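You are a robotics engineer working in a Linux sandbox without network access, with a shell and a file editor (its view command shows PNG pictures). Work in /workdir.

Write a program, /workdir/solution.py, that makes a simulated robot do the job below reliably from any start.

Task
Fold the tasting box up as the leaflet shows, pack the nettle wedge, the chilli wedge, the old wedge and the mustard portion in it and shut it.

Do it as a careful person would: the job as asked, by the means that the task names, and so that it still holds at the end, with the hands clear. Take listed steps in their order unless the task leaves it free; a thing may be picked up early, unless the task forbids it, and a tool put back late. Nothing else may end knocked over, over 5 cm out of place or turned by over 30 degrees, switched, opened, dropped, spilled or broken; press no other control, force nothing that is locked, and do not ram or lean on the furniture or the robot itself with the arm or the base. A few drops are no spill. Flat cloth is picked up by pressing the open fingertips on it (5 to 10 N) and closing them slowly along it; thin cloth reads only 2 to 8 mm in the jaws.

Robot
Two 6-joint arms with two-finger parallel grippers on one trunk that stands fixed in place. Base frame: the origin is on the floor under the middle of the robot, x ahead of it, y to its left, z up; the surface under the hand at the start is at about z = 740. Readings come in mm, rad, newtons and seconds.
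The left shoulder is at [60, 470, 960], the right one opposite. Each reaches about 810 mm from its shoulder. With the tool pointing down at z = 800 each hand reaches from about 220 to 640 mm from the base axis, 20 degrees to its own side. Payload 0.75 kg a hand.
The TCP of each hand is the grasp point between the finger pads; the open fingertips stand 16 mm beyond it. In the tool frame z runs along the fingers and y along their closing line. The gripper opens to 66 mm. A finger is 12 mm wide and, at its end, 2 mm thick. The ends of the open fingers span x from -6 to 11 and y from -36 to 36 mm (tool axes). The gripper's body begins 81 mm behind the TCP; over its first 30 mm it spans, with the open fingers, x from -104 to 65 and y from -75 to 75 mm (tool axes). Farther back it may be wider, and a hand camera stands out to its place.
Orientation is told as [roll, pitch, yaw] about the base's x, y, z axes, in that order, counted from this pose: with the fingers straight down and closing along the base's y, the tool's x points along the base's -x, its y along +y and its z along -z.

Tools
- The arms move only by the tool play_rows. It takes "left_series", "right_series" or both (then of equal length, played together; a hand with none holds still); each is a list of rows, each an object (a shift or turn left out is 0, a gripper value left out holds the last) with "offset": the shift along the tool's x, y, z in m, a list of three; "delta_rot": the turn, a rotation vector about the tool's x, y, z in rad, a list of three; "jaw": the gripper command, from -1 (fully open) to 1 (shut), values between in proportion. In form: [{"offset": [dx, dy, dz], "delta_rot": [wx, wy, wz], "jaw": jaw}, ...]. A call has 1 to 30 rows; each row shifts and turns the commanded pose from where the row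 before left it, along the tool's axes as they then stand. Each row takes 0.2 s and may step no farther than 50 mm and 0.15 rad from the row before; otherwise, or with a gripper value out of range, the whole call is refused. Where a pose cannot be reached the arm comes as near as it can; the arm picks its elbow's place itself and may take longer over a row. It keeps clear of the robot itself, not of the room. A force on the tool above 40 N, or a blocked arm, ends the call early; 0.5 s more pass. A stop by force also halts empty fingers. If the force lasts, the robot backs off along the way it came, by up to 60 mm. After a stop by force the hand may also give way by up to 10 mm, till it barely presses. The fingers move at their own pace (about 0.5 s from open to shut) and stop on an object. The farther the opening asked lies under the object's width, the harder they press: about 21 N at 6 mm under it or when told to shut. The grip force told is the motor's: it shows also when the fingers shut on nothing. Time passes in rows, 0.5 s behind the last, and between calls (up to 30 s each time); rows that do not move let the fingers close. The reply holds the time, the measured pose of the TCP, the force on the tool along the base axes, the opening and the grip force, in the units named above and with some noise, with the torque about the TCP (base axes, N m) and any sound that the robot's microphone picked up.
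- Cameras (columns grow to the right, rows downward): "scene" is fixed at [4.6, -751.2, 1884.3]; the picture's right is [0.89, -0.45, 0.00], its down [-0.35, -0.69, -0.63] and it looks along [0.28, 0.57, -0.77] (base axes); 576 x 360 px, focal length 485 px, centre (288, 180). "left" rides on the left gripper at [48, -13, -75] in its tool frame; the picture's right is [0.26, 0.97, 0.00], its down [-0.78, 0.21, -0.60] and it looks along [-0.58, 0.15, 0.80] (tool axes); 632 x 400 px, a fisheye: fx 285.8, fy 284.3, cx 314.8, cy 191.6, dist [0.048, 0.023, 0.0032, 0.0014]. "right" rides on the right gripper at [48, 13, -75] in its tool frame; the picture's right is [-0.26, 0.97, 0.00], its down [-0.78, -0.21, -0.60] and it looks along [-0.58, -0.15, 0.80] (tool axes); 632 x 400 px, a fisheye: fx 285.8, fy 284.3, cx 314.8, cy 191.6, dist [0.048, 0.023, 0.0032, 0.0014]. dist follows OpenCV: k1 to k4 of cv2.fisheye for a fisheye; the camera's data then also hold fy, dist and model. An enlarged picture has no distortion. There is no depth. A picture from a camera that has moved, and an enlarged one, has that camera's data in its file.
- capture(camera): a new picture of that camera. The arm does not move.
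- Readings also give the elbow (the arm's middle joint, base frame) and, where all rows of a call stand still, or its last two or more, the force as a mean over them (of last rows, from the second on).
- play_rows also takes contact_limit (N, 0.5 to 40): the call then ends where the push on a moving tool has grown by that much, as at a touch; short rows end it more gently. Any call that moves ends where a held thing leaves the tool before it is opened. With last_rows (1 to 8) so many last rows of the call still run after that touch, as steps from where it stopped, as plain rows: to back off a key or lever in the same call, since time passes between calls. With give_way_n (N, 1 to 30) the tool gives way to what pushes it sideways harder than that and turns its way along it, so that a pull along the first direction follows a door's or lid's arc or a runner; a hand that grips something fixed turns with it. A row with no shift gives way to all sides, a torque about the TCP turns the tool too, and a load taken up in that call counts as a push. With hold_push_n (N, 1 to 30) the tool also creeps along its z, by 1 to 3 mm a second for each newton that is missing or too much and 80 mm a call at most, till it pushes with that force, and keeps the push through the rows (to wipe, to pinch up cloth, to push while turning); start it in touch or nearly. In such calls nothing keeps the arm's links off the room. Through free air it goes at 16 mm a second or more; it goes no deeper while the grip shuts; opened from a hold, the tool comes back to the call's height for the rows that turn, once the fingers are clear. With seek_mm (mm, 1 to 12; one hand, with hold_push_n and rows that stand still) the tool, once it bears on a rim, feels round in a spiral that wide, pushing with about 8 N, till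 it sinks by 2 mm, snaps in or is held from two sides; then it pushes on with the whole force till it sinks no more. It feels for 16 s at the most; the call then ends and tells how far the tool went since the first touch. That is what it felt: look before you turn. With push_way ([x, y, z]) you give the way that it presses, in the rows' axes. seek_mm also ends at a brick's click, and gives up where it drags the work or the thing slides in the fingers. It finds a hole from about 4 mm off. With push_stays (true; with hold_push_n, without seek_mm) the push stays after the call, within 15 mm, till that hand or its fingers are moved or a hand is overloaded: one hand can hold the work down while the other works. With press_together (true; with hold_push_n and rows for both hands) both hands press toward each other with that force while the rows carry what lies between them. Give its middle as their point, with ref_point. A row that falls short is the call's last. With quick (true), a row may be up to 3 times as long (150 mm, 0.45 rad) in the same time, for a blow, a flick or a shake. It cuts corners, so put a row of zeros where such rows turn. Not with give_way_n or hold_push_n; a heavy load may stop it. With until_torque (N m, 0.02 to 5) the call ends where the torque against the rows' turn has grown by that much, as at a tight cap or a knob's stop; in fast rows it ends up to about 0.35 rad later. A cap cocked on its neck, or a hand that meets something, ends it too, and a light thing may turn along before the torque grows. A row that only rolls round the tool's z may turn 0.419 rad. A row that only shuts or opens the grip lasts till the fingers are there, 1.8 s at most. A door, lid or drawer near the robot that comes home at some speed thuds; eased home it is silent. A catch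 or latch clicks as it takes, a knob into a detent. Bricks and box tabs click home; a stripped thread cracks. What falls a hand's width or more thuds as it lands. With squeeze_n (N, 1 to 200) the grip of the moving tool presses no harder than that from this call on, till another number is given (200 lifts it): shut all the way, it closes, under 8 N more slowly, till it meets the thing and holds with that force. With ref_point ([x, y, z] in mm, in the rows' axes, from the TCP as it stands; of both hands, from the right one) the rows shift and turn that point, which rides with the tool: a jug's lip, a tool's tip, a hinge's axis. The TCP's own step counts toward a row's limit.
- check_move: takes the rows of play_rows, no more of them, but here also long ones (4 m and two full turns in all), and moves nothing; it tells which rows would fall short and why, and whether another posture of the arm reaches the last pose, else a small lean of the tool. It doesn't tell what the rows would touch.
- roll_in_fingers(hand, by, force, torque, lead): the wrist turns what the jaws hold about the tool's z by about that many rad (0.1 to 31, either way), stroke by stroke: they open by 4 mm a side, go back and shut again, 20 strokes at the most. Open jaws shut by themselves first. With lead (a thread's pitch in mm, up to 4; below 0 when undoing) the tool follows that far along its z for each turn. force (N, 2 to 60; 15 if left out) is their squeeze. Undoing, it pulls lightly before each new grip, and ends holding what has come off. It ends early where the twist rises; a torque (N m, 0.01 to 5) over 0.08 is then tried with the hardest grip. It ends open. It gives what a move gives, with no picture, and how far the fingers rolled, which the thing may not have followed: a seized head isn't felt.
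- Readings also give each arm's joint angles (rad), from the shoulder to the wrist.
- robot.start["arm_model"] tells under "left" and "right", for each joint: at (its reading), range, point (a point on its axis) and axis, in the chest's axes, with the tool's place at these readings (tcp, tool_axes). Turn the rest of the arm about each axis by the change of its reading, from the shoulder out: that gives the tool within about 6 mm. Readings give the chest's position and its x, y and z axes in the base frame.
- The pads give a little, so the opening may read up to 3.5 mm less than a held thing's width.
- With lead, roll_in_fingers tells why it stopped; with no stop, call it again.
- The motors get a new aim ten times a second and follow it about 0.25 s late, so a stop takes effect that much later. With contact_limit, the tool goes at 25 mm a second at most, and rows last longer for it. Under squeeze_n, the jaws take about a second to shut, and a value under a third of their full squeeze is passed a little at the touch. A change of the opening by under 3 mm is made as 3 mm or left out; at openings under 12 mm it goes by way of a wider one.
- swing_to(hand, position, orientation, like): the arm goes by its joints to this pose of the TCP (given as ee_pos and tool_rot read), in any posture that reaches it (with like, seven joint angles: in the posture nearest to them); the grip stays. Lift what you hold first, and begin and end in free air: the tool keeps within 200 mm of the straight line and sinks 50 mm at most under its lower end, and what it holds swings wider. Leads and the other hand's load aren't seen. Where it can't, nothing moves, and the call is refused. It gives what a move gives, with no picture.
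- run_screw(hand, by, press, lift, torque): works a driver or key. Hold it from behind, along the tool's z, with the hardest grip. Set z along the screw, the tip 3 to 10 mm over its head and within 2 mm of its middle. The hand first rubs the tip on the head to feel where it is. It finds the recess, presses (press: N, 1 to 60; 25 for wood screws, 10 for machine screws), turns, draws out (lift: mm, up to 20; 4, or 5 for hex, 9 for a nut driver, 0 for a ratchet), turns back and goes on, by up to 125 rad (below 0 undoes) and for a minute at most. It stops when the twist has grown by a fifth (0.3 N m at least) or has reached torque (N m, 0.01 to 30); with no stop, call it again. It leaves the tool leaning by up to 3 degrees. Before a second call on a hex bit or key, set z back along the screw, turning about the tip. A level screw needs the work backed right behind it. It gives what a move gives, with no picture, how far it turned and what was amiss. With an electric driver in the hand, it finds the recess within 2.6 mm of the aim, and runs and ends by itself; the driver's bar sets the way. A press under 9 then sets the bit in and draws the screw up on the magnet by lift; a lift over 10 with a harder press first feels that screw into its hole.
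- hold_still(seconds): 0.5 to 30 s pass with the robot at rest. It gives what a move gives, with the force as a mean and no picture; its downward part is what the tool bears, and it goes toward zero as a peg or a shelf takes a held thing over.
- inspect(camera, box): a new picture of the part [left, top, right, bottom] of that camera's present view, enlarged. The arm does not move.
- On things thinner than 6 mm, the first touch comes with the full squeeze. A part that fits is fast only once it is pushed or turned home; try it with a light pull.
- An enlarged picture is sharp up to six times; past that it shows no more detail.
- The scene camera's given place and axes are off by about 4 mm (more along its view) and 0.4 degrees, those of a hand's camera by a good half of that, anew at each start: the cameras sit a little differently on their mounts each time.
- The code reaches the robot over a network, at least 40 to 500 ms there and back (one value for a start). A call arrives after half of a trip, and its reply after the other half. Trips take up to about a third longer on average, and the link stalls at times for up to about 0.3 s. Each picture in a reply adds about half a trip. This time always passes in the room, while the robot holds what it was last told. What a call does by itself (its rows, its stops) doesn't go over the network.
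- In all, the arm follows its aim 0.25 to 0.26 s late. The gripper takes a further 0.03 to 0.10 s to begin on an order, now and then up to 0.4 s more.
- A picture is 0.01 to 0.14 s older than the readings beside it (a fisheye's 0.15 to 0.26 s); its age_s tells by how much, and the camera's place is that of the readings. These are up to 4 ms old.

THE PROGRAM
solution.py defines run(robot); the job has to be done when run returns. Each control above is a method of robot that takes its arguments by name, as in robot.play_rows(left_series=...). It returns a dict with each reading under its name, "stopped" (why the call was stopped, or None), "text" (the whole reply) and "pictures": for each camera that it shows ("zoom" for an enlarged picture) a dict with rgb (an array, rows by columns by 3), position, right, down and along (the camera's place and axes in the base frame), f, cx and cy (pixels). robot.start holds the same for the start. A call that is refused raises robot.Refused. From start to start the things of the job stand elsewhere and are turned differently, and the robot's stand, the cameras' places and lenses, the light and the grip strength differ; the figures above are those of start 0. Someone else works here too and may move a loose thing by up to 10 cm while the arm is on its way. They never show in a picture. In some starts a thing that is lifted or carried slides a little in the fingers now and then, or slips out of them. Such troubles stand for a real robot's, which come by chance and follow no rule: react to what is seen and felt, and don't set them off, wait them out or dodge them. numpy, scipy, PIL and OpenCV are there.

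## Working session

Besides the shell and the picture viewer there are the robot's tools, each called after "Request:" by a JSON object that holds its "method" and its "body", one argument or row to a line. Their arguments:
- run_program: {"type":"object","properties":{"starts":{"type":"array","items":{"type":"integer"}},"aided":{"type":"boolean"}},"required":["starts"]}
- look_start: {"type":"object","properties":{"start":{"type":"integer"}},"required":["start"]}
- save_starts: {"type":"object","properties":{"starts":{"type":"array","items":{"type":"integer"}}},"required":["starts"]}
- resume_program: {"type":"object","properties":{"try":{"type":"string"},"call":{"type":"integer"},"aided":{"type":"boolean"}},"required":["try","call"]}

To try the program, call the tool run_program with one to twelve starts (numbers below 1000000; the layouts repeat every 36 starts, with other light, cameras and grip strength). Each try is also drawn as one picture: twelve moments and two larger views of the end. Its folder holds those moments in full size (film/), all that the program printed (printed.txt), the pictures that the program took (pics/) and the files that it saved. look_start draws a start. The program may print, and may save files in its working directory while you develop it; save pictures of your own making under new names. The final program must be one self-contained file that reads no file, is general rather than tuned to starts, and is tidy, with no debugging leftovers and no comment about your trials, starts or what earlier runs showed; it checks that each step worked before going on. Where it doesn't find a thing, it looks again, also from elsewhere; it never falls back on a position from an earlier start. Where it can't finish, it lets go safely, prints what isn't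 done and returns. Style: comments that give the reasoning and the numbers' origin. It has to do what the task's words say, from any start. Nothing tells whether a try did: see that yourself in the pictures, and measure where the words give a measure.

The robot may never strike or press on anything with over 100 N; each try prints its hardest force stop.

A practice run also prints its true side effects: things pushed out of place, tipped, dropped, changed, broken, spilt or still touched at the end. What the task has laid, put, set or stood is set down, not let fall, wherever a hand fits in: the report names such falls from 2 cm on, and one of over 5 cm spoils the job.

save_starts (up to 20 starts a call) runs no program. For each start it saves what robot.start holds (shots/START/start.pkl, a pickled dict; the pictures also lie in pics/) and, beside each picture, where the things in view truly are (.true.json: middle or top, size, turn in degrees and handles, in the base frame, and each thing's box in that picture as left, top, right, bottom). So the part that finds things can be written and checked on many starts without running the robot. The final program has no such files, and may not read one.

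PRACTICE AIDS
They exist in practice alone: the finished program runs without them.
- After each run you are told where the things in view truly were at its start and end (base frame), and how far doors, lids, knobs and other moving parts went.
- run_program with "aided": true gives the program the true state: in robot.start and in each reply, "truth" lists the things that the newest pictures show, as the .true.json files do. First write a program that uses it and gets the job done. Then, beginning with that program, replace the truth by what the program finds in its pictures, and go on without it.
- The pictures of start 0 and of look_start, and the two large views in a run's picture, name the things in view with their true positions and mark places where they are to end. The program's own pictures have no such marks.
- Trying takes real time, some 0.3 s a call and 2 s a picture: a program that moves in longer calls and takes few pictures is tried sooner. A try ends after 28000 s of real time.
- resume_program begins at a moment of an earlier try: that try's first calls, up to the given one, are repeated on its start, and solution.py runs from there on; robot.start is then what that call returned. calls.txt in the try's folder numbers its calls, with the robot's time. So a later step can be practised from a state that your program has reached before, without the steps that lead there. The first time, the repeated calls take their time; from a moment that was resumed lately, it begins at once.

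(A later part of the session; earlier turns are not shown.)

```bash
cd /workdir; for d in runs/062_*; do echo "== $d"; grep -vE '!!|^cal|edge:|CHECK' $d/log.txt | sed -E 's/ box \[.*//; s/ +/ /g' | cut -c1-170; done
```

```text
== runs/062_start12
[469.2 29.3 4.4]
SEE 74 [406.7 52.6 1.1] n377 
SEE 82 [402.1 54.9 0.3] n379 
 top 30: in(-7.4,3.1) out(29.4,23.8) g0 F[ 1. -1.5 -23.5] fS=11
 back: in(-6.9,2.7) out(33.1,10.4) g1 F[ 6.8 -3.7 -15. ] fS=11
SEE 108 [401.1 54.7 0.8] n375 fS=11(11)
 top: in(-94.8,35.0) out(-29.0,29.4) g0 F[-5.7 2.4 -5.1] fS=135
 held 153 f13: in(-101.5,28.0) out(-35.8,22.0) g0 F[-8.5 2.9 -8.4] fS=149 fFE=-38 fBE=-38
SEE 148 [399.1 56.1 1.4] n403 fS=90(89) fFE=-20(-20) fBE=-20(-19)
 top 30: in(-9.1,3.8) out(41.8,33.3) g9 F[ -2.5 0.8 -24.1] nS=39
 back: in(2.2,3.2) out(51.2,13.9) g13 F[ -3. 2.2 -13.5] nS=15
SEE 170 [398.3 54.9 1.2] n406 fS=90(89) fFE=-20(-20) fBE=-20(-19) nS=15(14)
 top: in(-99.9,35.0) out(-34.3,27.9) g0 F[ -8.4 6.9 -13.6] nS=142 nFE=-13 nBE=-13
 held 153 f12: in(-102.4,29.1) out(-36.8,22.2) g0 F[-5. -0.5 -9.4] nS=151 nFE=-45 nBE=-45
SEE 206 [399.5 54.8 1.1] n458 fS=91(89) fFE=-18(-19) fBE=-20(-19) nS=89(90) nFE=-23(-23) nBE=-23(-23)
 round: in(25.8,2.9) out(73.6,17.2) g0 F[ 2.6 3.3 -2.6] fS=81 fBE=157
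 round: in(-69.6,17.1) out(-21.8,2.6) g0 F[-0.4 1.9 -1. ] nS=81 fS=81 nBE=151 fBE=86
SEE 228 [398.9 53.2 1.1] n468 fS=82(81) fFE=-19(-19) fBE=87(86) nS=81(81) nFE=-21(-23) nBE=84(83)
 round: in(25.9,3.3) out(73.6,18.0) g0 F[ 2.9 -3. -3.4] fFE=157
 round: in(-68.4,17.5) out(-20.6,3.3) g0 F[-0.2 -4.3 -2.9] fS=80 nFE=150 fFE=86
 nudge: in(26.2,41.3) out(91.9,36.0) g0 F[ 0.2 -1.1 -1.6] fS=91 nFE=83 fFE=86
 nudge: in(-92.5,33.9) out(-26.7,39.1) g0 F[ 1.5 -0.8 -0.7] nS=91 fS=89 nFE=83 fFE=86
SEE 255 [398.4 53.3 1.1] n427 fS=91(89) fFE=93(86) fBE=86(86) nS=91(90) nFE=81(83) nBE=88(83)
 top: in(7.8,68.1) out(72.9,78.6) g0 F[-1. -2. -2.6] fFE=86 nBE=83
SEE 272 [398.3 53.7 1.1] n472 fS=91(89) fFE=93(86) fBE=85(86) nS=90(90) nFE=81(83) nBE=88(83) FW=-1(0)
 top: in(6.8,68.8) out(72.0,79.3) g0 F[-0.7 -2.3 -3.4] fFE=86 nBE=83
SEE 288 [397.9 52.9 1. ] n477 fS=91(89) fFE=88(86) fBE=84(86) nS=90(90) nFE=81(83) nBE=88(83) FW=-1(0)
 top: in(6.6,68.3) out(71.8,78.8) g0 F[-0.2 -1.5 -2.3] nBE=82
SEE 305 [398.2 52.4 1. ] n481 fS=91(89) fFE=88(86) fBE=84(86) nS=90(90) nFE=81(83) nBE=88(82) FW=-0(0)
 up: in(-11.6,104.6) out(37.9,65.7) g0 F[ 0.8 -0. -0.5] nBE=82
 over: in(-51.3,39.7) out(3.7,29.9) g0 F[0.8 0.4 0.7] nBE=82
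 down: in(-26.7,5.7) out(5.1,6.2) g0 F[ 0.3 0.2 -4.8] nBE=82
 pinch: in(-2.4,9.0) out(-2.4,9.0) g25 F[0.8 0.9 0.9] nBE=82
 home 30: in(1.4,2.4) out(1.4,2.4) g26 F[ 0.5 0.7 -23.4] nBE=82
SEE 341 [397.4 51.8 1.1] n396 fS=91(89) fBE=85(86) nS=90(90) nBE=88(82) FW=34(0)
== runs/062_start14
[414.7 -7.2 -0.7]
SEE 74 [409.1 49.5 -0.3] n382 
SEE 82 [408.5 56.3 -0.4] n386 
 top 30: in(-11.4,2.7) out(25.9,23.3) g0 F[ 5.8 -3.8 -26.4] fS=6
 back: in(-10.5,2.1) out(30.2,9.6) g4 F[ 9.4 -4.6 -16.2] fS=6
SEE 105 [409. 57.6 -0.5] n369 fS=7(6)
 top 30: in(-1.5,3.1) out(41.7,28.0) g7 F[ -3.2 -0.2 -22.2] fS=37
 back: in(-0.1,2.7) out(48.4,12.7) g12 F[ 0.7 -1. -11.6] fS=19
SEE 131 [407.7 58.5 0. ] n376 fS=18(16)
 top: in(-93.9,34.0) out(-28.2,28.4) g0 F[-4.4 -0.4 -6.2] fS=136 fFE=-3 fBE=-3
 held 153 f13: in(-100.7,28.0) out(-35.0,21.7) g0 F[ -6.2 -1.6 -11.4] fS=150 fFE=-41 fBE=-41
SEE 170 [407. 58.7 0.1] n397 fS=90(89) fFE=-22(-21) fBE=-22(-21)
 top 30: in(-8.5,3.7) out(41.0,32.5) g8 F[ -2.5 0.8 -23.6] nS=38
 back: in(0.8,3.0) out(49.7,14.0) g13 F[ -2.3 1.8 -13. ] nS=14
SEE 194 [408.3 59.1 -0.3] n397 fS=90(89) fFE=-22(-21) fBE=-22(-21) nS=16(14)
 top: in(-98.1,33.7) out(-32.5,27.1) g0 F[-11.4 11. -16.6] nS=141 nFE=-11 nBE=-11
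 held 153 f12: in(-100.7,27.9) out(-35.0,21.2) g0 F[ -8. 3.1 -12.1] nS=150 nFE=-44 nBE=-44
SEE 235 [409.5 59. -0.4] n438 fS=91(89) fFE=-21(-21) fBE=-21(-21) nS=88(90) nFE=-21(-22) nBE=-23(-22)
 round: in(25.0,4.2) out(72.8,18.4) g0 F[ 4.7 5.8 -5. ] fS=80 fBE=156
 round: in(-66.3,18.1) out(-18.5,3.8) g0 F[-0.8 3.1 -2. ] nS=81 fS=80 nBE=148 fBE=85
SEE 256 [408.6 59. -0.2] n456 fS=82(80) fFE=-21(-21) fBE=86(85) nS=80(81) nFE=-21(-22) nBE=81(81)
 round: in(25.2,2.7) out(73.0,17.1) g0 F[ 4.6 -5. -4.6] fFE=156
 round: in(-71.5,17.3) out(-23.7,3.0) g0 F[ 0.5 -3.1 -2.6] nFE=154 fFE=85
 nudge: in(25.7,41.5) out(91.5,36.5) g0 F[ 0.5 -1.1 -2. ] fS=92 nFE=84 fFE=85
 nudge: in(-94.2,34.8) out(-28.4,40.0) g0 F[ 4.7 -4.9 -5.5] nS=88 fS=90 nFE=84 fFE=85
SEE 286 [408.6 59.8 -0.4] n466 fS=91(90) fFE=94(85) fBE=85(85) nS=88(89) nFE=84(84) nBE=83(81)
 top: in(6.7,68.3) out(71.9,78.7) g0 F[-1.1 -2.8 -3.3] fFE=85
SEE 303 [408.4 58.9 -0.4] n466 fS=91(90) fFE=93(85) fBE=85(85) nS=88(89) nFE=84(84) nBE=84(81) FW=0(0)
 top: in(7.3,67.1) out(72.5,77.6) g0 F[-0.5 -1.4 -1.3] fFE=85 nBE=81
SEE 321 [408.5 58.1 -0.4] n486 fS=91(90) fFE=93(85) fBE=84(85) nS=89(89) nFE=84(84) nBE=82(81) FW=0(0)
 top: in(8.1,66.8) out(73.2,77.6) g0 F[-2.3 -4.6 -3.2] fFE=85
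SEE 341 [407.8 57.4 -0.4] n480 fS=91(90) fFE=92(85) fBE=85(85) nS=89(89) nFE=84(84) nBE=77(81) FW=0(0)
 up: in(-10.7,102.4) out(38.9,63.5) g0 F[-1.2 -2.6 -0.6] fFE=85 nBE=81
 over: in(-50.0,39.1) out(5.1,29.5) g0 F[-0.9 -1.2 -0.5] fFE=85 nBE=81
 down: in(-26.0,5.0) out(6.0,5.5) g0 F[-1.7 -2.4 -6.6] fFE=85 nBE=81
 pinch: in(-0.3,7.5) out(-0.3,7.5) g26 F[-1.8 -2.2 -0.6] fFE=85 nBE=81
 home 30: in(2.3,2.1) out(2.3,2.1) g26 F[ 0.1 0. -25. ] fFE=85 nBE=81
SEE 374 [407.9 57.2 -0.4] n425 fS=91(90) fBE=85(85) nS=89(89) nBE=77(81) FW=38(0)
== runs/062_start3
[449.3 98.2 3.3]
SEE 74 [413.1 62.4 0.3] n337 
SEE 82 [407.8 58.7 0.2] n326 
 top 30: in(-5.8,2.8) out(28.9,22.4) g0 F[ 0.5 -1.5 -22.8] fS=8
 back: in(-5.5,2.5) out(35.6,10.6) g0 F[ 5.6 -3.3 -14.3] fS=8
SEE 106 [404.9 59.2 1.4] n329 fS=8(8)
 top 30: in(-3.3,3.2) out(41.0,28.7) g9 F[ -5.1 1.6 -20.7] fS=41
 back: in(0.3,3.3) out(47.6,13.0) g11 F[ -1.7 0.8 -10.1] fS=21
SEE 131 [402.6 59.7 2.2] n325 fS=18(18)
 top: in(-94.1,34.9) out(-28.4,29.0) g0 F[-5. 1. -5.9] fS=137 fFE=-3 fBE=-3
 held 154 f11: in(-101.9,28.1) out(-36.2,21.7) g0 F[-5.3 -0.4 -8.7] fS=150 fFE=-44 fBE=-44
SEE 164 [401.6 59. 2.3] n376 fS=90(89) fFE=-23(-22) fBE=-23(-22)
 top 30: in(-11.0,3.5) out(40.3,33.4) g8 F[ -3.3 3.4 -25.7] nS=42
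 back: in(1.5,3.0) out(50.4,14.3) g12 F[ -4.2 4.8 -16. ] nS=18
SEE 188 [402.2 59.3 2.3] n368 fS=90(89) fFE=-23(-22) fBE=-23(-22) nS=21(17)
 top: in(-99.3,34.0) out(-33.6,27.4) g0 F[ -7.8 6.3 -12.9] nS=142 nFE=-13 nBE=-13
 held 153 f12: in(-102.5,28.2) out(-36.9,21.8) g0 F[-4.5 -1.7 -8.6] nS=151 nFE=-45 nBE=-45
SEE 223 [404. 61. 2.1] n339 fS=91(89) fFE=-22(-22) fBE=-22(-22) nS=48(90) nFE=2(-22) nBE=-2(-22)
 round: in(27.1,4.0) out(74.8,18.5) g1 F[ 4.6 6.4 -5.1] nS=90 fS=81 nFE=-22 nBE=-22 fBE=158
 round: in(-70.4,17.9) out(-22.6,3.6) g0 F[-0.1 1.9 -1.6] nS=81 fS=81 nFE=-22 nBE=152 fBE=87
SEE 243 [404.1 61.1 1.9] n401 fS=82(81) fFE=-23(-22) fBE=89(87) nS=80(81) nFE=-4(-22) nBE=86(84)
 round: in(25.9,2.8) out(73.6,17.5) g0 F[ 1.2 -1.1 -1.5] nFE=-22 fFE=157
 round: in(-68.4,17.1) out(-20.6,2.9) g0 F[-1.6 -1.7 -0.7] nFE=150 fFE=87
 nudge: in(26.5,40.4) out(92.2,35.1) g0 F[-2.3 1.9 1.2] fS=91 nFE=83 fFE=87
 nudge: in(-92.4,33.1) out(-26.7,38.5) g0 F[-0.2 2.3 2.4] nS=91 fS=90 nFE=83 fFE=87
SEE 273 [403.8 60.2 1.8] n434 fS=91(90) fFE=85(87) fBE=90(87) nS=91(90) nFE=81(83) nBE=88(84)
 top: in(8.0,68.4) out(73.2,78.6) g0 F[-1. -1.9 -2.7] nBE=84 fBE=87
SEE 293 [404.4 60.5 1.8] n442 fS=91(90) fFE=86(87) fBE=90(87) nS=91(90) nFE=82(83) nBE=87(84) FW=-0(0)
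 top: in(7.5,68.6) out(72.6,79.1) g0 F[-0.7 -1.9 -2.9] nBE=84 fBE=87
SEE 308 [405.1 61.3 1.7] n463 fS=91(90) fFE=86(87) fBE=89(87) nS=90(90) nFE=82(83) nBE=88(84) FW=-0(0)
 top: in(6.4,66.9) out(71.6,77.1) g0 F[1.2 0.3 0.8] nBE=84
SEE 327 [406.4 62.3 1.6] n438 fS=91(90) fFE=87(87) fBE=89(87) nS=91(90) nFE=82(83) nBE=87(84) FW=-0(0)
 up: in(-10.1,101.8) out(39.7,63.2) g0 F[ 0.5 -0. 1.8] nBE=84
 over: in(-50.7,38.7) out(4.4,29.0) g0 F[0.8 0.5 1.6] nBE=84
 down: in(-26.8,4.7) out(5.1,5.2) g0 F[ 1.2 1.2 -2.8] nBE=84
 pinch: in(-3.2,8.5) out(-3.2,8.5) g26 F[1.4 1.1 1.7] nBE=84
 home 30: in(-0.6,2.0) out(-0.6,2.0) g25 F[ 1.4 1.5 -22.3] nBE=84
SEE 361 [406.4 62.9 1.5] n389 fS=91(90) fBE=89(87) nS=91(90) nBE=87(84) FW=38(0)
== runs/062_start34
[471. 72.3 -9.1]
SEE 74 [398.1 63.2 -1.1] n335 
SEE 82 [390.9 60.6 -0.5] n325 
 top 30: in(-9.2,5.0) out(26.3,25.0) g0 F[ 7.9 -5.1 -29.7] fS=12
 back: in(-9.2,4.3) out(33.0,12.0) g3 F[ 9.9 -4.9 -18.4] fS=12
SEE 108 [390.8 60.9 -0.3] n319 fS=12(12)
 top: in(-94.6,36.3) out(-28.9,30.7) g0 F[-4.3 0.5 -7.4] fS=136
 held 157 f6: in(-101.1,28.2) out(-35.4,22.0) g1 F[-5. 1.9 -3.4] fS=152 fFE=-50 fBE=-50
SEE 145 [390.7 60.2 -0.3] n377 fS=91(90) fFE=-31(-32) fBE=-33(-32)
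 top 30: in(-10.2,5.2) out(41.0,35.1) g9 F[ -2.8 1.1 -26.1] nS=42
 back: in(-4.5,4.3) out(50.7,16.5) g10 F[ -2.2 2. -15.6] nS=19
SEE 171 [391.8 61. -0.5] n394 fS=91(90) fFE=-32(-32) fBE=-33(-32) nS=19(18)
 top: in(-94.8,31.6) out(-29.3,25.2) g3 F[-12.4 11. -15.4] nS=143 nFE=-14 nBE=-14
 held 154 f10: in(-99.5,26.9) out(-34.9,20.5) g0 F[-7.1 2.6 -9.6] nS=154 nFE=-56 nBE=-56
SEE 209 [390.8 57.9 -0.5] n344 fS=91(90) fFE=-30(-32) fBE=-33(-32) nS=57(91) nFE=3(-29) nBE=-5(-29)
 round: in(24.2,2.3) out(72.0,16.9) g0 F[ 11.7 16.4 -10.7] nS=91 fS=81 nFE=-29 nBE=-29 fBE=154
 round: in(-71.5,16.5) out(-23.7,2.3) g0 F[ 1.9 6.1 -3.6] nS=84 fS=81 nFE=-29 nBE=154 fBE=84
SEE 230 [391.2 57.3 -0.4] n367 fS=83(81) fFE=-29(-32) fBE=84(84) nS=74(84) nFE=-3(-29) nBE=94(84)
 round: in(27.3,4.1) out(75.0,18.5) g0 F[ 2.8 -3.5 -4. ] nS=84 fS=79 nFE=-29 fFE=159 nBE=84
 call 243 play_rows [] stopped in row 4 (left hand): the force on the tool passed its limit at 51 N (the readings are from after the stop); the commanded pose is now the 
EXC Trouble('a move was stopped: stopped in row 4 (left hand): the force on the tool passed its limit at 51 N (the readings are from after the stop); the commanded pose i
```

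```bash
cd /workdir; ls; ls dev dev/src dev/exp; wc -l dev/src/*.py
```

```text
__pycache__
dev
pics
runs
shots
solution.py
start0
dev:
alltruth.pkl
build.sh
cal1.py
cal2.py
cal3.py
cal4.pkl
cal4.py
col1.py
col2.py
dry.py
exp
fit1.py
geom.py
gripviews.pkl
k1.py
kin0.py
lag1.py
lag2.py
lag3.py
leaf.py
lib0.py
list_starts.py
load.py
m0.png
m1.png
m2.png
old
p.sh
plot.py
rect0.py
servo1.py
servo2.py
snaps.py
src
t1.py
t2.py
top.py
v.png
v2.png
vis0.py
which

dev/exp:
d1.py
e1.py
e10.py
e11.py
e12.py
e13.py
e14.py
e15.py
e16.py
e17.py
e18.py
e19.py
e2.py
e20.py
e21.py
e22.py
e23.py
e24.py
e25.py
e26.py
e27.py
e28.py
e29.py
e3.py
e30.py
e31.py
e32.py
e33.py
e4.py
e5.py
e6.py
e7.py
e8.py
e9.py

dev/src:
10_base.py
20_arm.py
30_vision.py
35_box.py
40_blank.py
50_robot.py
60_fold.py
90_dev.py
   80 dev/src/10_base.py
  146 dev/src/20_arm.py
   75 dev/src/30_vision.py
   91 dev/src/35_box.py
  229 dev/src/40_blank.py
  220 dev/src/50_robot.py
  328 dev/src/60_fold.py
  142 dev/src/90_dev.py
 1311 total
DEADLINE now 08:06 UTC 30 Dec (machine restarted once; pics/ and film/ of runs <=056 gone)
Run 056: colour thresholds fail on starts 8, 14 (need adaptive). Straddle FAILS on 13 and 10 (fragile) -> try direct lift w/ holder and N~14. ck: 056_start13 call 74 ck_drag, 056_start10 call 82 ck_drag. dev/alltruth.pkl = truth of all 36 layouts.
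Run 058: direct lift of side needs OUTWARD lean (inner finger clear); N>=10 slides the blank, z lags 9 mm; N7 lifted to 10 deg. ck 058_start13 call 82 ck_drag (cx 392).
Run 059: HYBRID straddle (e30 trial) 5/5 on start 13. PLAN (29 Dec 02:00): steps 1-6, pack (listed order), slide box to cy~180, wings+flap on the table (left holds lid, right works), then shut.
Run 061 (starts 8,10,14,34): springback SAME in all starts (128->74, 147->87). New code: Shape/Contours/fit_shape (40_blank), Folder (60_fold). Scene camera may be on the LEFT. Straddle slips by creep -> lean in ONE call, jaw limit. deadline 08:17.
```

```bash
cd /workdir; cat dev/src/10_base.py dev/src/20_arm.py dev/src/30_vision.py dev/src/35_box.py
```

```text
"""Fold the tasting box, pack it and shut it."""
import re

import cv2
import numpy as np
from scipy.ndimage import map_coordinates
from scipy.spatial.transform import Rotation

TABLE = 740.0            # height of the table top (mm), from the task sheet
UP = np.array([0.0, 0.0, 1.0])
rad, deg = np.radians, np.degrees


class Trouble(Exception):
    """A step did not work, and trying again would not help."""


# ---------------------------------------------------------------------------------------------
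# Poses are 4 x 4 matrices in mm.
# ---------------------------------------------------------------------------------------------

def vec(*a):
    return np.array(a, float)


def unit(v):
    v = np.asarray(v, float)
    return v / (np.linalg.norm(v, axis=-1, keepdims=True) + 1e-12)


def turn(w):
    """Rotation matrix of a rotation vector."""
    return cv2.Rodrigues(np.array(w, float))[0]


def turn_of(R):
    return Rotation.from_matrix(R).as_rotvec()


def pose(p=(0, 0, 0), R=None):
    T = np.eye(4)
    T[:3, 3] = p
    if R is not None:
        T[:3, :3] = R
    return T


def inverse(T):
    return pose(-T[:3, :3].T @ T[:3, 3], T[:3, :3].T)


def apply(T, X):
    return np.asarray(X, float) @ T[:3, :3].T + T[:3, 3]


def about(point, w):
    """The turn by the rotation vector w about a point."""
    R = turn(w)
    return pose(point - R @ point, R)


def small(x, point=np.zeros(3)):
    """A correction of x[:3] mm and x[3:] degrees about a point."""
    return pose(x[:3]) @ about(point, rad(x[3:]))


def flat(x, y, yaw):
    """The frame of something that lies on the table."""
    return pose((x, y, TABLE), turn(UP * yaw))


def between(A, B, s):
    return pose(A[:3, 3] + s * (B[:3, 3] - A[:3, 3]),
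                A[:3, :3] @ turn(s * turn_of(A[:3, :3].T @ B[:3, :3])))


def gap(A, B):
    """Distance (mm) and angle (rad) between two poses."""
    return (np.linalg.norm(A[:3, 3] - B[:3, 3]),
            np.linalg.norm(turn_of(A[:3, :3].T @ B[:3, :3])))


# ---------------------------------------------------------------------------------------------
# The arms
# ---------------------------------------------------------------------------------------------

HANDS = ("left", "right")
TOOL_DOWN = np.diag([-1.0, 1.0, -1.0])      # the tool's axes at roll = pitch = yaw = 0
UPPER_ARM = vec(59.5, 0, 300)               # link lengths, from robot.start["arm_model"]
FOREARM, WRIST_TO_TCP = 300.0, 199.8
Q_MIN = vec(-3.054, -1.815, 0.035, -3.054, -1.833, -3.054)
Q_MAX = vec(3.054, 1.222, 3.107, 3.054, 2.199, 3.054)
TIP = vec(2.5, 0, 16)                       # middle of the shut fingertips, in the tool frame
# Each joint sags under the weight that it bears, and stops short of its command by its friction,
# which grows with that weight. The numbers are fitted to the joints' readings in free air; with
# them in the command, the tool's error falls from 8 mm to 1 mm.
WEIGHTS = vec(2.26 / 300, 4.66 / 300, 1.0)            # of elbow, wrist (per mm) and hand
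SAG = rad([0, 0.13, 0.13, 0.45, 0.33, 0])             # per unit of their moment
FRICTION, FRICTION_BY_SAG = rad([0.26, 0.16, 0.17, 0.07, 0.05, 0.31]), 0.47
STIFFNESS = 1000 * vec(90, 265, 240, 55, 100, 30)     # N mm per rad, from pressing on a table


def about_y(a):
    c, s = np.cos(a), np.sin(a)
    return np.array([[c, 0, s], [0, 1, 0], [-s, 0, c]])


def about_z(a):
    c, s = np.cos(a), np.sin(a)
    return np.array([[c, -s, 0], [s, c, 0], [0, 0, 1]])


class Arm:
    """Kinematics and state of one arm.

    `nominal` poses are those that the robot reads and is commanded in. True poses follow from
    them by `error`: six joint offsets, the pose of the arm's foot and that of its camera.
    """

    def __init__(self, name, start):
        self.name = name
        self.side = 1 if name == "left" else -1
        self.shoulder = vec(60, 470 * self.side, 960)
        self.signs = vec(-self.side, 1, 1, -self.side, 1, -self.side)
        self.error = np.zeros(18)
        self.read(start)
        self.mount = inverse(self.nominal(self.q)) @ camera_pose(start["pictures"][name])
        self.bias = np.zeros(6)             # what the command has to make up for besides sag
        self.jaw = 66.0
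        self.restart(self.nominal(self.q), self.q)

    def restart(self, command, aim):
        self.command = command              # the pose that the robot adds the next row to
        self.aim = aim                      # where the joints are meant to be
        self.push = np.zeros(3)             # the force that the fingertips are meant to push with
        self.strain = np.zeros(6)           # how far the command lies beyond the aim for that
        self.way = np.zeros(6)              # the way each joint last went, -1 to 1

    def read(self, reply):
        name = self.name
        R = Rotation.from_euler("xyz", reply[name + "_tool_rot"]).as_matrix() @ TOOL_DOWN
        joints = np.array(reply[name + "_joint angles"])[[0, 1, 3, 4, 5, 6]] * self.signs
        # The pose is read more finely than the joints, but fixes them badly near a singularity.
        q = self.joints_for(pose(reply[name + "_ee_pos"], R), joints)
        self.q = q if q is not None and np.abs(q - joints).max() < 0.005 else joints
        self.width = reply[name + "_gripper_width"]
        self.force = np.array(reply[name + "_wrist_force"])

    def links(self, q):
        """Elbow, wrist and the tool's axes."""
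        A = about_z(q[0]) @ about_y(q[1])
        B = A @ about_y(q[2])
        elbow = self.shoulder + A @ UPPER_ARM
        return elbow, elbow + B[:, 2] * FOREARM, B @ about_z(q[3]) @ about_y(q[4]) @ about_z(q[5])

    def nominal(self, q):
        _, wrist, R = self.links(q)
        return pose(wrist + R[:, 2] * WRIST_TO_TCP, R)

    def joints_for(self, T, near):
        """Elbow-up joints for a nominal pose, the wrist as near as can be to `near`."""
        w = T[:3, 3] - WRIST_TO_TCP * T[:3, 2] - self.shoulder
        upper, crook = np.linalg.norm(UPPER_ARM), np.arctan2(UPPER_ARM[0], UPPER_ARM[2])
        c = (w @ w - upper ** 2 - FOREARM ** 2) / (2 * upper * FOREARM)
        if abs(c) > 1:
            return None
        bend = np.arccos(c)
        q1 = np.arctan2(w[1], w[0])
        q2 = (np.arctan2(np.hypot(w[0], w[1]), w[2]) - crook
              - np.arctan2(FOREARM * np.sin(bend), upper + FOREARM * c))
        q3 = bend + crook
        M = (about_z(q1) @ about_y(q2 + q3)).T @ T[:3, :3]
        both = [vec(q1, q2, q3, np.arctan2(s * M[1, 2], s * M[0, 2]),
                    s * np.arccos(np.clip(M[2, 2], -1, 1)), np.arctan2(s * M[2, 1], -s * M[2, 0]))
                for s in (1, -1)]
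        return both[0] if near is None else min(both, key=lambda q: np.abs(q - near).sum())

    def tool(self, q=None, error=None):
        """The tool's true pose."""
        e = self.error if error is None else error
        return small(e[6:12], self.shoulder) @ self.nominal((self.q if q is None else q) + rad(e[:6]))

    def camera(self, q, error=None):
        e = self.error if error is None else error
        return self.tool(q, e) @ self.mount @ small(e[12:])

    def tip(self):
        return apply(self.tool(), TIP)

    def solve(self, T, near=None):
        """The joints, as they are read, that put the tool truly at T; None if there are none."""
        offsets = rad(self.error[:6])
        q = self.joints_for(inverse(small(self.error[6:12], self.shoulder)) @ T,
                            None if near is None else near + offsets)
        if q is None:
            return None
        q = q - offsets
        # With the elbow straighter than 0.2 rad, the allowance for friction would be out of reach.
        fits = (q > Q_MIN + 0.03).all() and (q < Q_MAX - 0.03).all() and q[2] > 0.4
        return q if fits else None

    def loads(self, q, push):
        """How far the joints give under the arm's weight, and under a push of the fingertips."""
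        def energies(q):
            elbow, wrist, R = self.links(q)
            tip = wrist + R @ (TIP + UP * WRIST_TO_TCP)
            return vec(WEIGHTS @ (elbow[2], wrist[2], R[2, 2]), tip @ push)

        slopes = (np.array([energies(q + d) for d in np.eye(6) * 1e-4]) - energies(q)) / 1e-4
        return slopes[:, 0] * SAG, slopes[:, 1] / STIFFNESS

    def row(self, q, jaw=None, push=None):
        """The row that takes the joints to q, and pushes there. It moves the book-keeping on."""
        self.push = np.zeros(3) if push is None else push
        sag, strain = self.loads(q, self.push)
        self.way = np.clip(self.way + (q + strain - self.aim - self.strain) / rad(0.08), -1, 1)
        self.aim, self.strain = q, strain
        friction = FRICTION + FRICTION_BY_SAG * np.abs(sag + strain)
        command = self.nominal(q + sag + strain + friction * self.way + self.bias)
        step = inverse(self.command) @ command
        self.command = command
        row = {"offset": (step[:3, 3] / 1000).tolist(), "delta_rot": turn_of(step[:3, :3]).tolist()}
        if jaw is not None and jaw != self.jaw:
            self.jaw = jaw
            row["jaw"] = float(np.clip(1 - jaw / 33, -1, 1))
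        return row


# ---------------------------------------------------------------------------------------------
# Pictures
# ---------------------------------------------------------------------------------------------

# Colours are told by log(red / green) and log(blue / green), which shade hardly changes. Each
# picture is balanced so that the table has its usual colour, the mean over many lights.
TABLE_HUE, CARD_HUE = vec(-0.27, -0.20), vec(0.13, -0.28)


def camera_pose(picture):
    R = np.stack([picture["right"], picture["down"], picture["along"]], 1)
    return pose(picture["position"], Rotation.from_matrix(R).as_matrix())


class View:
    """A picture, the true pose T of its camera, and the colour measures taken from it.

    `mount` is the camera's pose on its tool, if it rides on one.
    """

    def __init__(self, picture, T, mount=None):
        self.lens = {k: picture[k] for k in ("f", "fy", "cx", "cy", "dist") if k in picture}
        self.T, self.mount = T, mount
        self.rgb = cv2.GaussianBlur(picture["rgb"].astype(np.float32), (0, 0), 0.7)
        logs = np.log(self.rgb + 4)
        self.light = logs.mean(2)
        self.hue = logs[..., ::2] - logs[..., 1:2]
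        # Where the table has to be, it is the greenest thing of any size.
        hues = np.stack([self.on_table(self.hue[..., k], (300, 600), 560)[2].ravel() for k in (0, 1)], 1)
        lights = self.on_table(self.light, (300, 600), 560)[2].ravel()
        hues, lights = hues[lights > np.log(60)], lights[lights > np.log(60)]
        self.table_light = np.log(120)
        if len(hues) > 50:
            table = hues[:, 0] < np.percentile(hues[:, 0], 5) + 0.1
            cast = np.median(hues[table], 0) - TABLE_HUE
            if cast[0] < 0.22:
                self.hue, self.table_light = self.hue - cast, np.median(lights[table])
        # Red against blue, scaled to 0 on the table and 1 on card; the grey robot reads 0.15.
        self.card = (self.hue - TABLE_HUE) @ (1, -1) / ((CARD_HUE - TABLE_HUE) @ (1, -1))
        # Green against red: 1 on the table, 0 on card and 0.3 on grey.
        self.green = (CARD_HUE[0] - self.hue[..., 0]) / (CARD_HUE[0] - TABLE_HUE[0])

    def project(self, X, T=None):
        T = self.T if T is None else T
        Y = (X - T[:3, 3]) @ T[:3, :3]
        lens = self.lens
        if lens.get("dist") is not None:
            r = np.hypot(Y[..., 0], Y[..., 1]) + 1e-9
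            t = np.arctan2(r, Y[..., 2])
            s = t * np.polyval(np.r_[lens["dist"][::-1], 1], t * t) / r
        else:
            s = 1 / np.maximum(Y[..., 2], 1.0)
        return np.stack([lens["f"] * Y[..., 0] * s + lens["cx"],
                         lens.get("fy", lens["f"]) * Y[..., 1] * s + lens["cy"]], -1)

    def sample(self, image, px):
        """The image's values at pixels; nan outside it."""
        return map_coordinates(image, [px[..., 1] - 0.5, px[..., 0] - 0.5], order=1, cval=np.nan)

    def unhidden(self, X):
        """Which points are sure not to be hidden by the robot: those above or between the open
        fingers, whose lower edges run from x = -8 at the tips back at a slope of 0.36."""
        if self.mount is None:
            return np.zeros(len(X), bool)
        eye, rays = self.mount[:3, 3], (X - self.T[:3, 3]) @ self.T[:3, :3] @ self.mount[:3, :3].T
        edge = vec(1, 0, -0.36)
        reach = (vec(-8, 0, 16) - eye) @ edge / np.minimum(rays @ edge, -1e-6)
        return (rays[:, 0] > -0.36 * rays[:, 2]) | (np.abs(eye[1] + reach * rays[:, 1]) < 29)

    def on_table(self, image, depth=(100, 900), width=760, cell=4.0):
        """An image laid onto the table's plane: the cells' x and y, and the values."""
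        x, y = np.meshgrid(np.arange(*depth, cell), np.arange(-width, width, cell), indexing="ij")
        return x, y, self.sample(image, self.project(np.stack([x, y, np.full_like(x, TABLE)], -1)))


# ---------------------------------------------------------------------------------------------
# The box as a set of hinged panels
# ---------------------------------------------------------------------------------------------
# The box frame has its origin on the table under the middle of the box's floor. Its u axis
# points away from the robot and v to the robot's left, where the front wall is. The sizes are
# measured in pictures of the flat blank.

CARD = 2.8               # thickness of the card (mm); it hinges about its middle
U, V = vec(1, 0, 0), vec(0, 1, 0)


def crease(origin, out):
    """The frame of a crease: x points out along its flat panel, y along the crease, z up."""
    return pose(origin, np.stack([out, np.cross(UP, out), UP], 1))


class Panel:
    def __init__(self, parent, at, out, corners):
        self.parent = parent
        self.crease = crease((*at, 0), out)
        self.corners = np.c_[corners, np.zeros(len(corners))]
        self.length = ((self.corners - self.crease[:3, 3]) @ out).max()
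        edges = np.roll(self.corners, -1, 0) - self.corners
        self.outward = unit(np.cross(edges, UP))
        self.outward *= np.sign(self.outward[0] @ (self.corners[0] - self.corners.mean(0)))
        self.bounds = (self.outward * self.corners).sum(1)
        # Points every 5 mm along the edges, in the middle of the card, and the ways out from them.
        rim = [(corner + unit(edge) * s + UP * CARD / 2, out)
               for corner, edge, out in zip(self.corners, edges, self.outward)
               for s in np.arange(4, np.linalg.norm(edge) - 3.9, 5)]
        self.rim, self.rim_out = np.reshape(rim, (-1, 2, 3)).transpose(1, 0, 2)
        grid = np.mgrid[-150:150:3.0, -380:220:3.0, CARD / 2:CARD:CARD].reshape(3, -1).T
        self.face = grid[(grid @ self.outward.T < self.bounds).all(1)]


def strip(*half):
    """An outline that is the same on both sides of the v axis."""
    return list(half) + [(-u, v) for u, v in half[::-1]]


PANELS = {
    "floor": Panel(None, (0, 0), V, strip((91.5, -96.5), (91.5, 96.5))),
    "front": Panel("floor", (0, 96.5), V, strip((91.5, 96.5), (91.5, 149.6))),
    "top": Panel("front", (0, 149.6), V, strip((89, 149.6), (89, 156.4))),
    "inner": Panel("top", (0, 156.4), V, strip((89, 156.4), (86.5, 209.4))),
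    "back": Panel("floor", (0, -96.5), -V, strip((91.5, -149.5), (91.5, -96.5))),
    "lid": Panel("back", (0, -149.5), -V, strip((87, -332.7), (87, -149.5))),
    "flap": Panel("lid", (0, -332.7), -V, strip((70.5, -377.3), (82.5, -332.7))),
}
for where, s in (("near", -1), ("far", 1)):
    PANELS[where + " side"] = Panel("floor", (91.5 * s, 0), U * s, np.multiply(
        [(91.5, -93.2), (145, -93.2), (145, 93.2), (91.5, 93.2)], (s, 1)))
    for end, t in (("front", 1), ("back", -1)):
        PANELS[f"{where} {end} ear"] = Panel(where + " side", (118 * s, 93.2 * t), V * t, np.multiply(
            [(94, 93.2), (143.2, 93.2), (143.2, 133.5), (133, 153.5), (94, 153.5)], (s, t)))
    PANELS[where + " tab"] = Panel("inner", (50 * s, 209.4), V, np.multiply(
        [(34, 209.4), (67, 209.4), (66, 212.4), (35, 212.4)], (s, 1)))
    PANELS[where + " wing"] = Panel("lid", (87 * s, -240), U * s, np.multiply(
        [(87, -326), (132.4, -307.6), (132.4, -203), (122, -184), (112, -170), (100, -158),
         (87, -154.3)], (s, 1)))


def folded(angles):
    """For each panel, the move from its place in the flat blank to where the angles put it."""
    moves = {None: np.eye(4)}
    for name, panel in PANELS.items():
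        hinge = panel.crease[:3, 3] + UP * CARD / 2
        moves[name] = moves[panel.parent] @ about(hinge, -panel.crease[:3, 1] * rad(angles.get(name, 0)))
    return moves


class Shape:
    """The box as it stands: its place (x, y, yaw) and the angles of its creases in degrees."""

    def __init__(self, place, angles=()):
        self.place, self.angles = np.array(place, float), dict(angles)
        self.frame = flat(*place)

    def moves(self):
        return {name: self.frame @ move for name, move in folded(self.angles).items() if name}

    def values(self, free):
        return np.r_[self.place[:2], deg(self.place[2]), [self.angles.get(name, 0) for name in free]]

    def with_values(self, free, x):
        return Shape((x[0], x[1], rad(x[2])), {**self.angles, **dict(zip(free, x[3:]))})

    def corners(self):
        return np.vstack([apply(move, PANELS[name].corners) for name, move in self.moves().items()])
```

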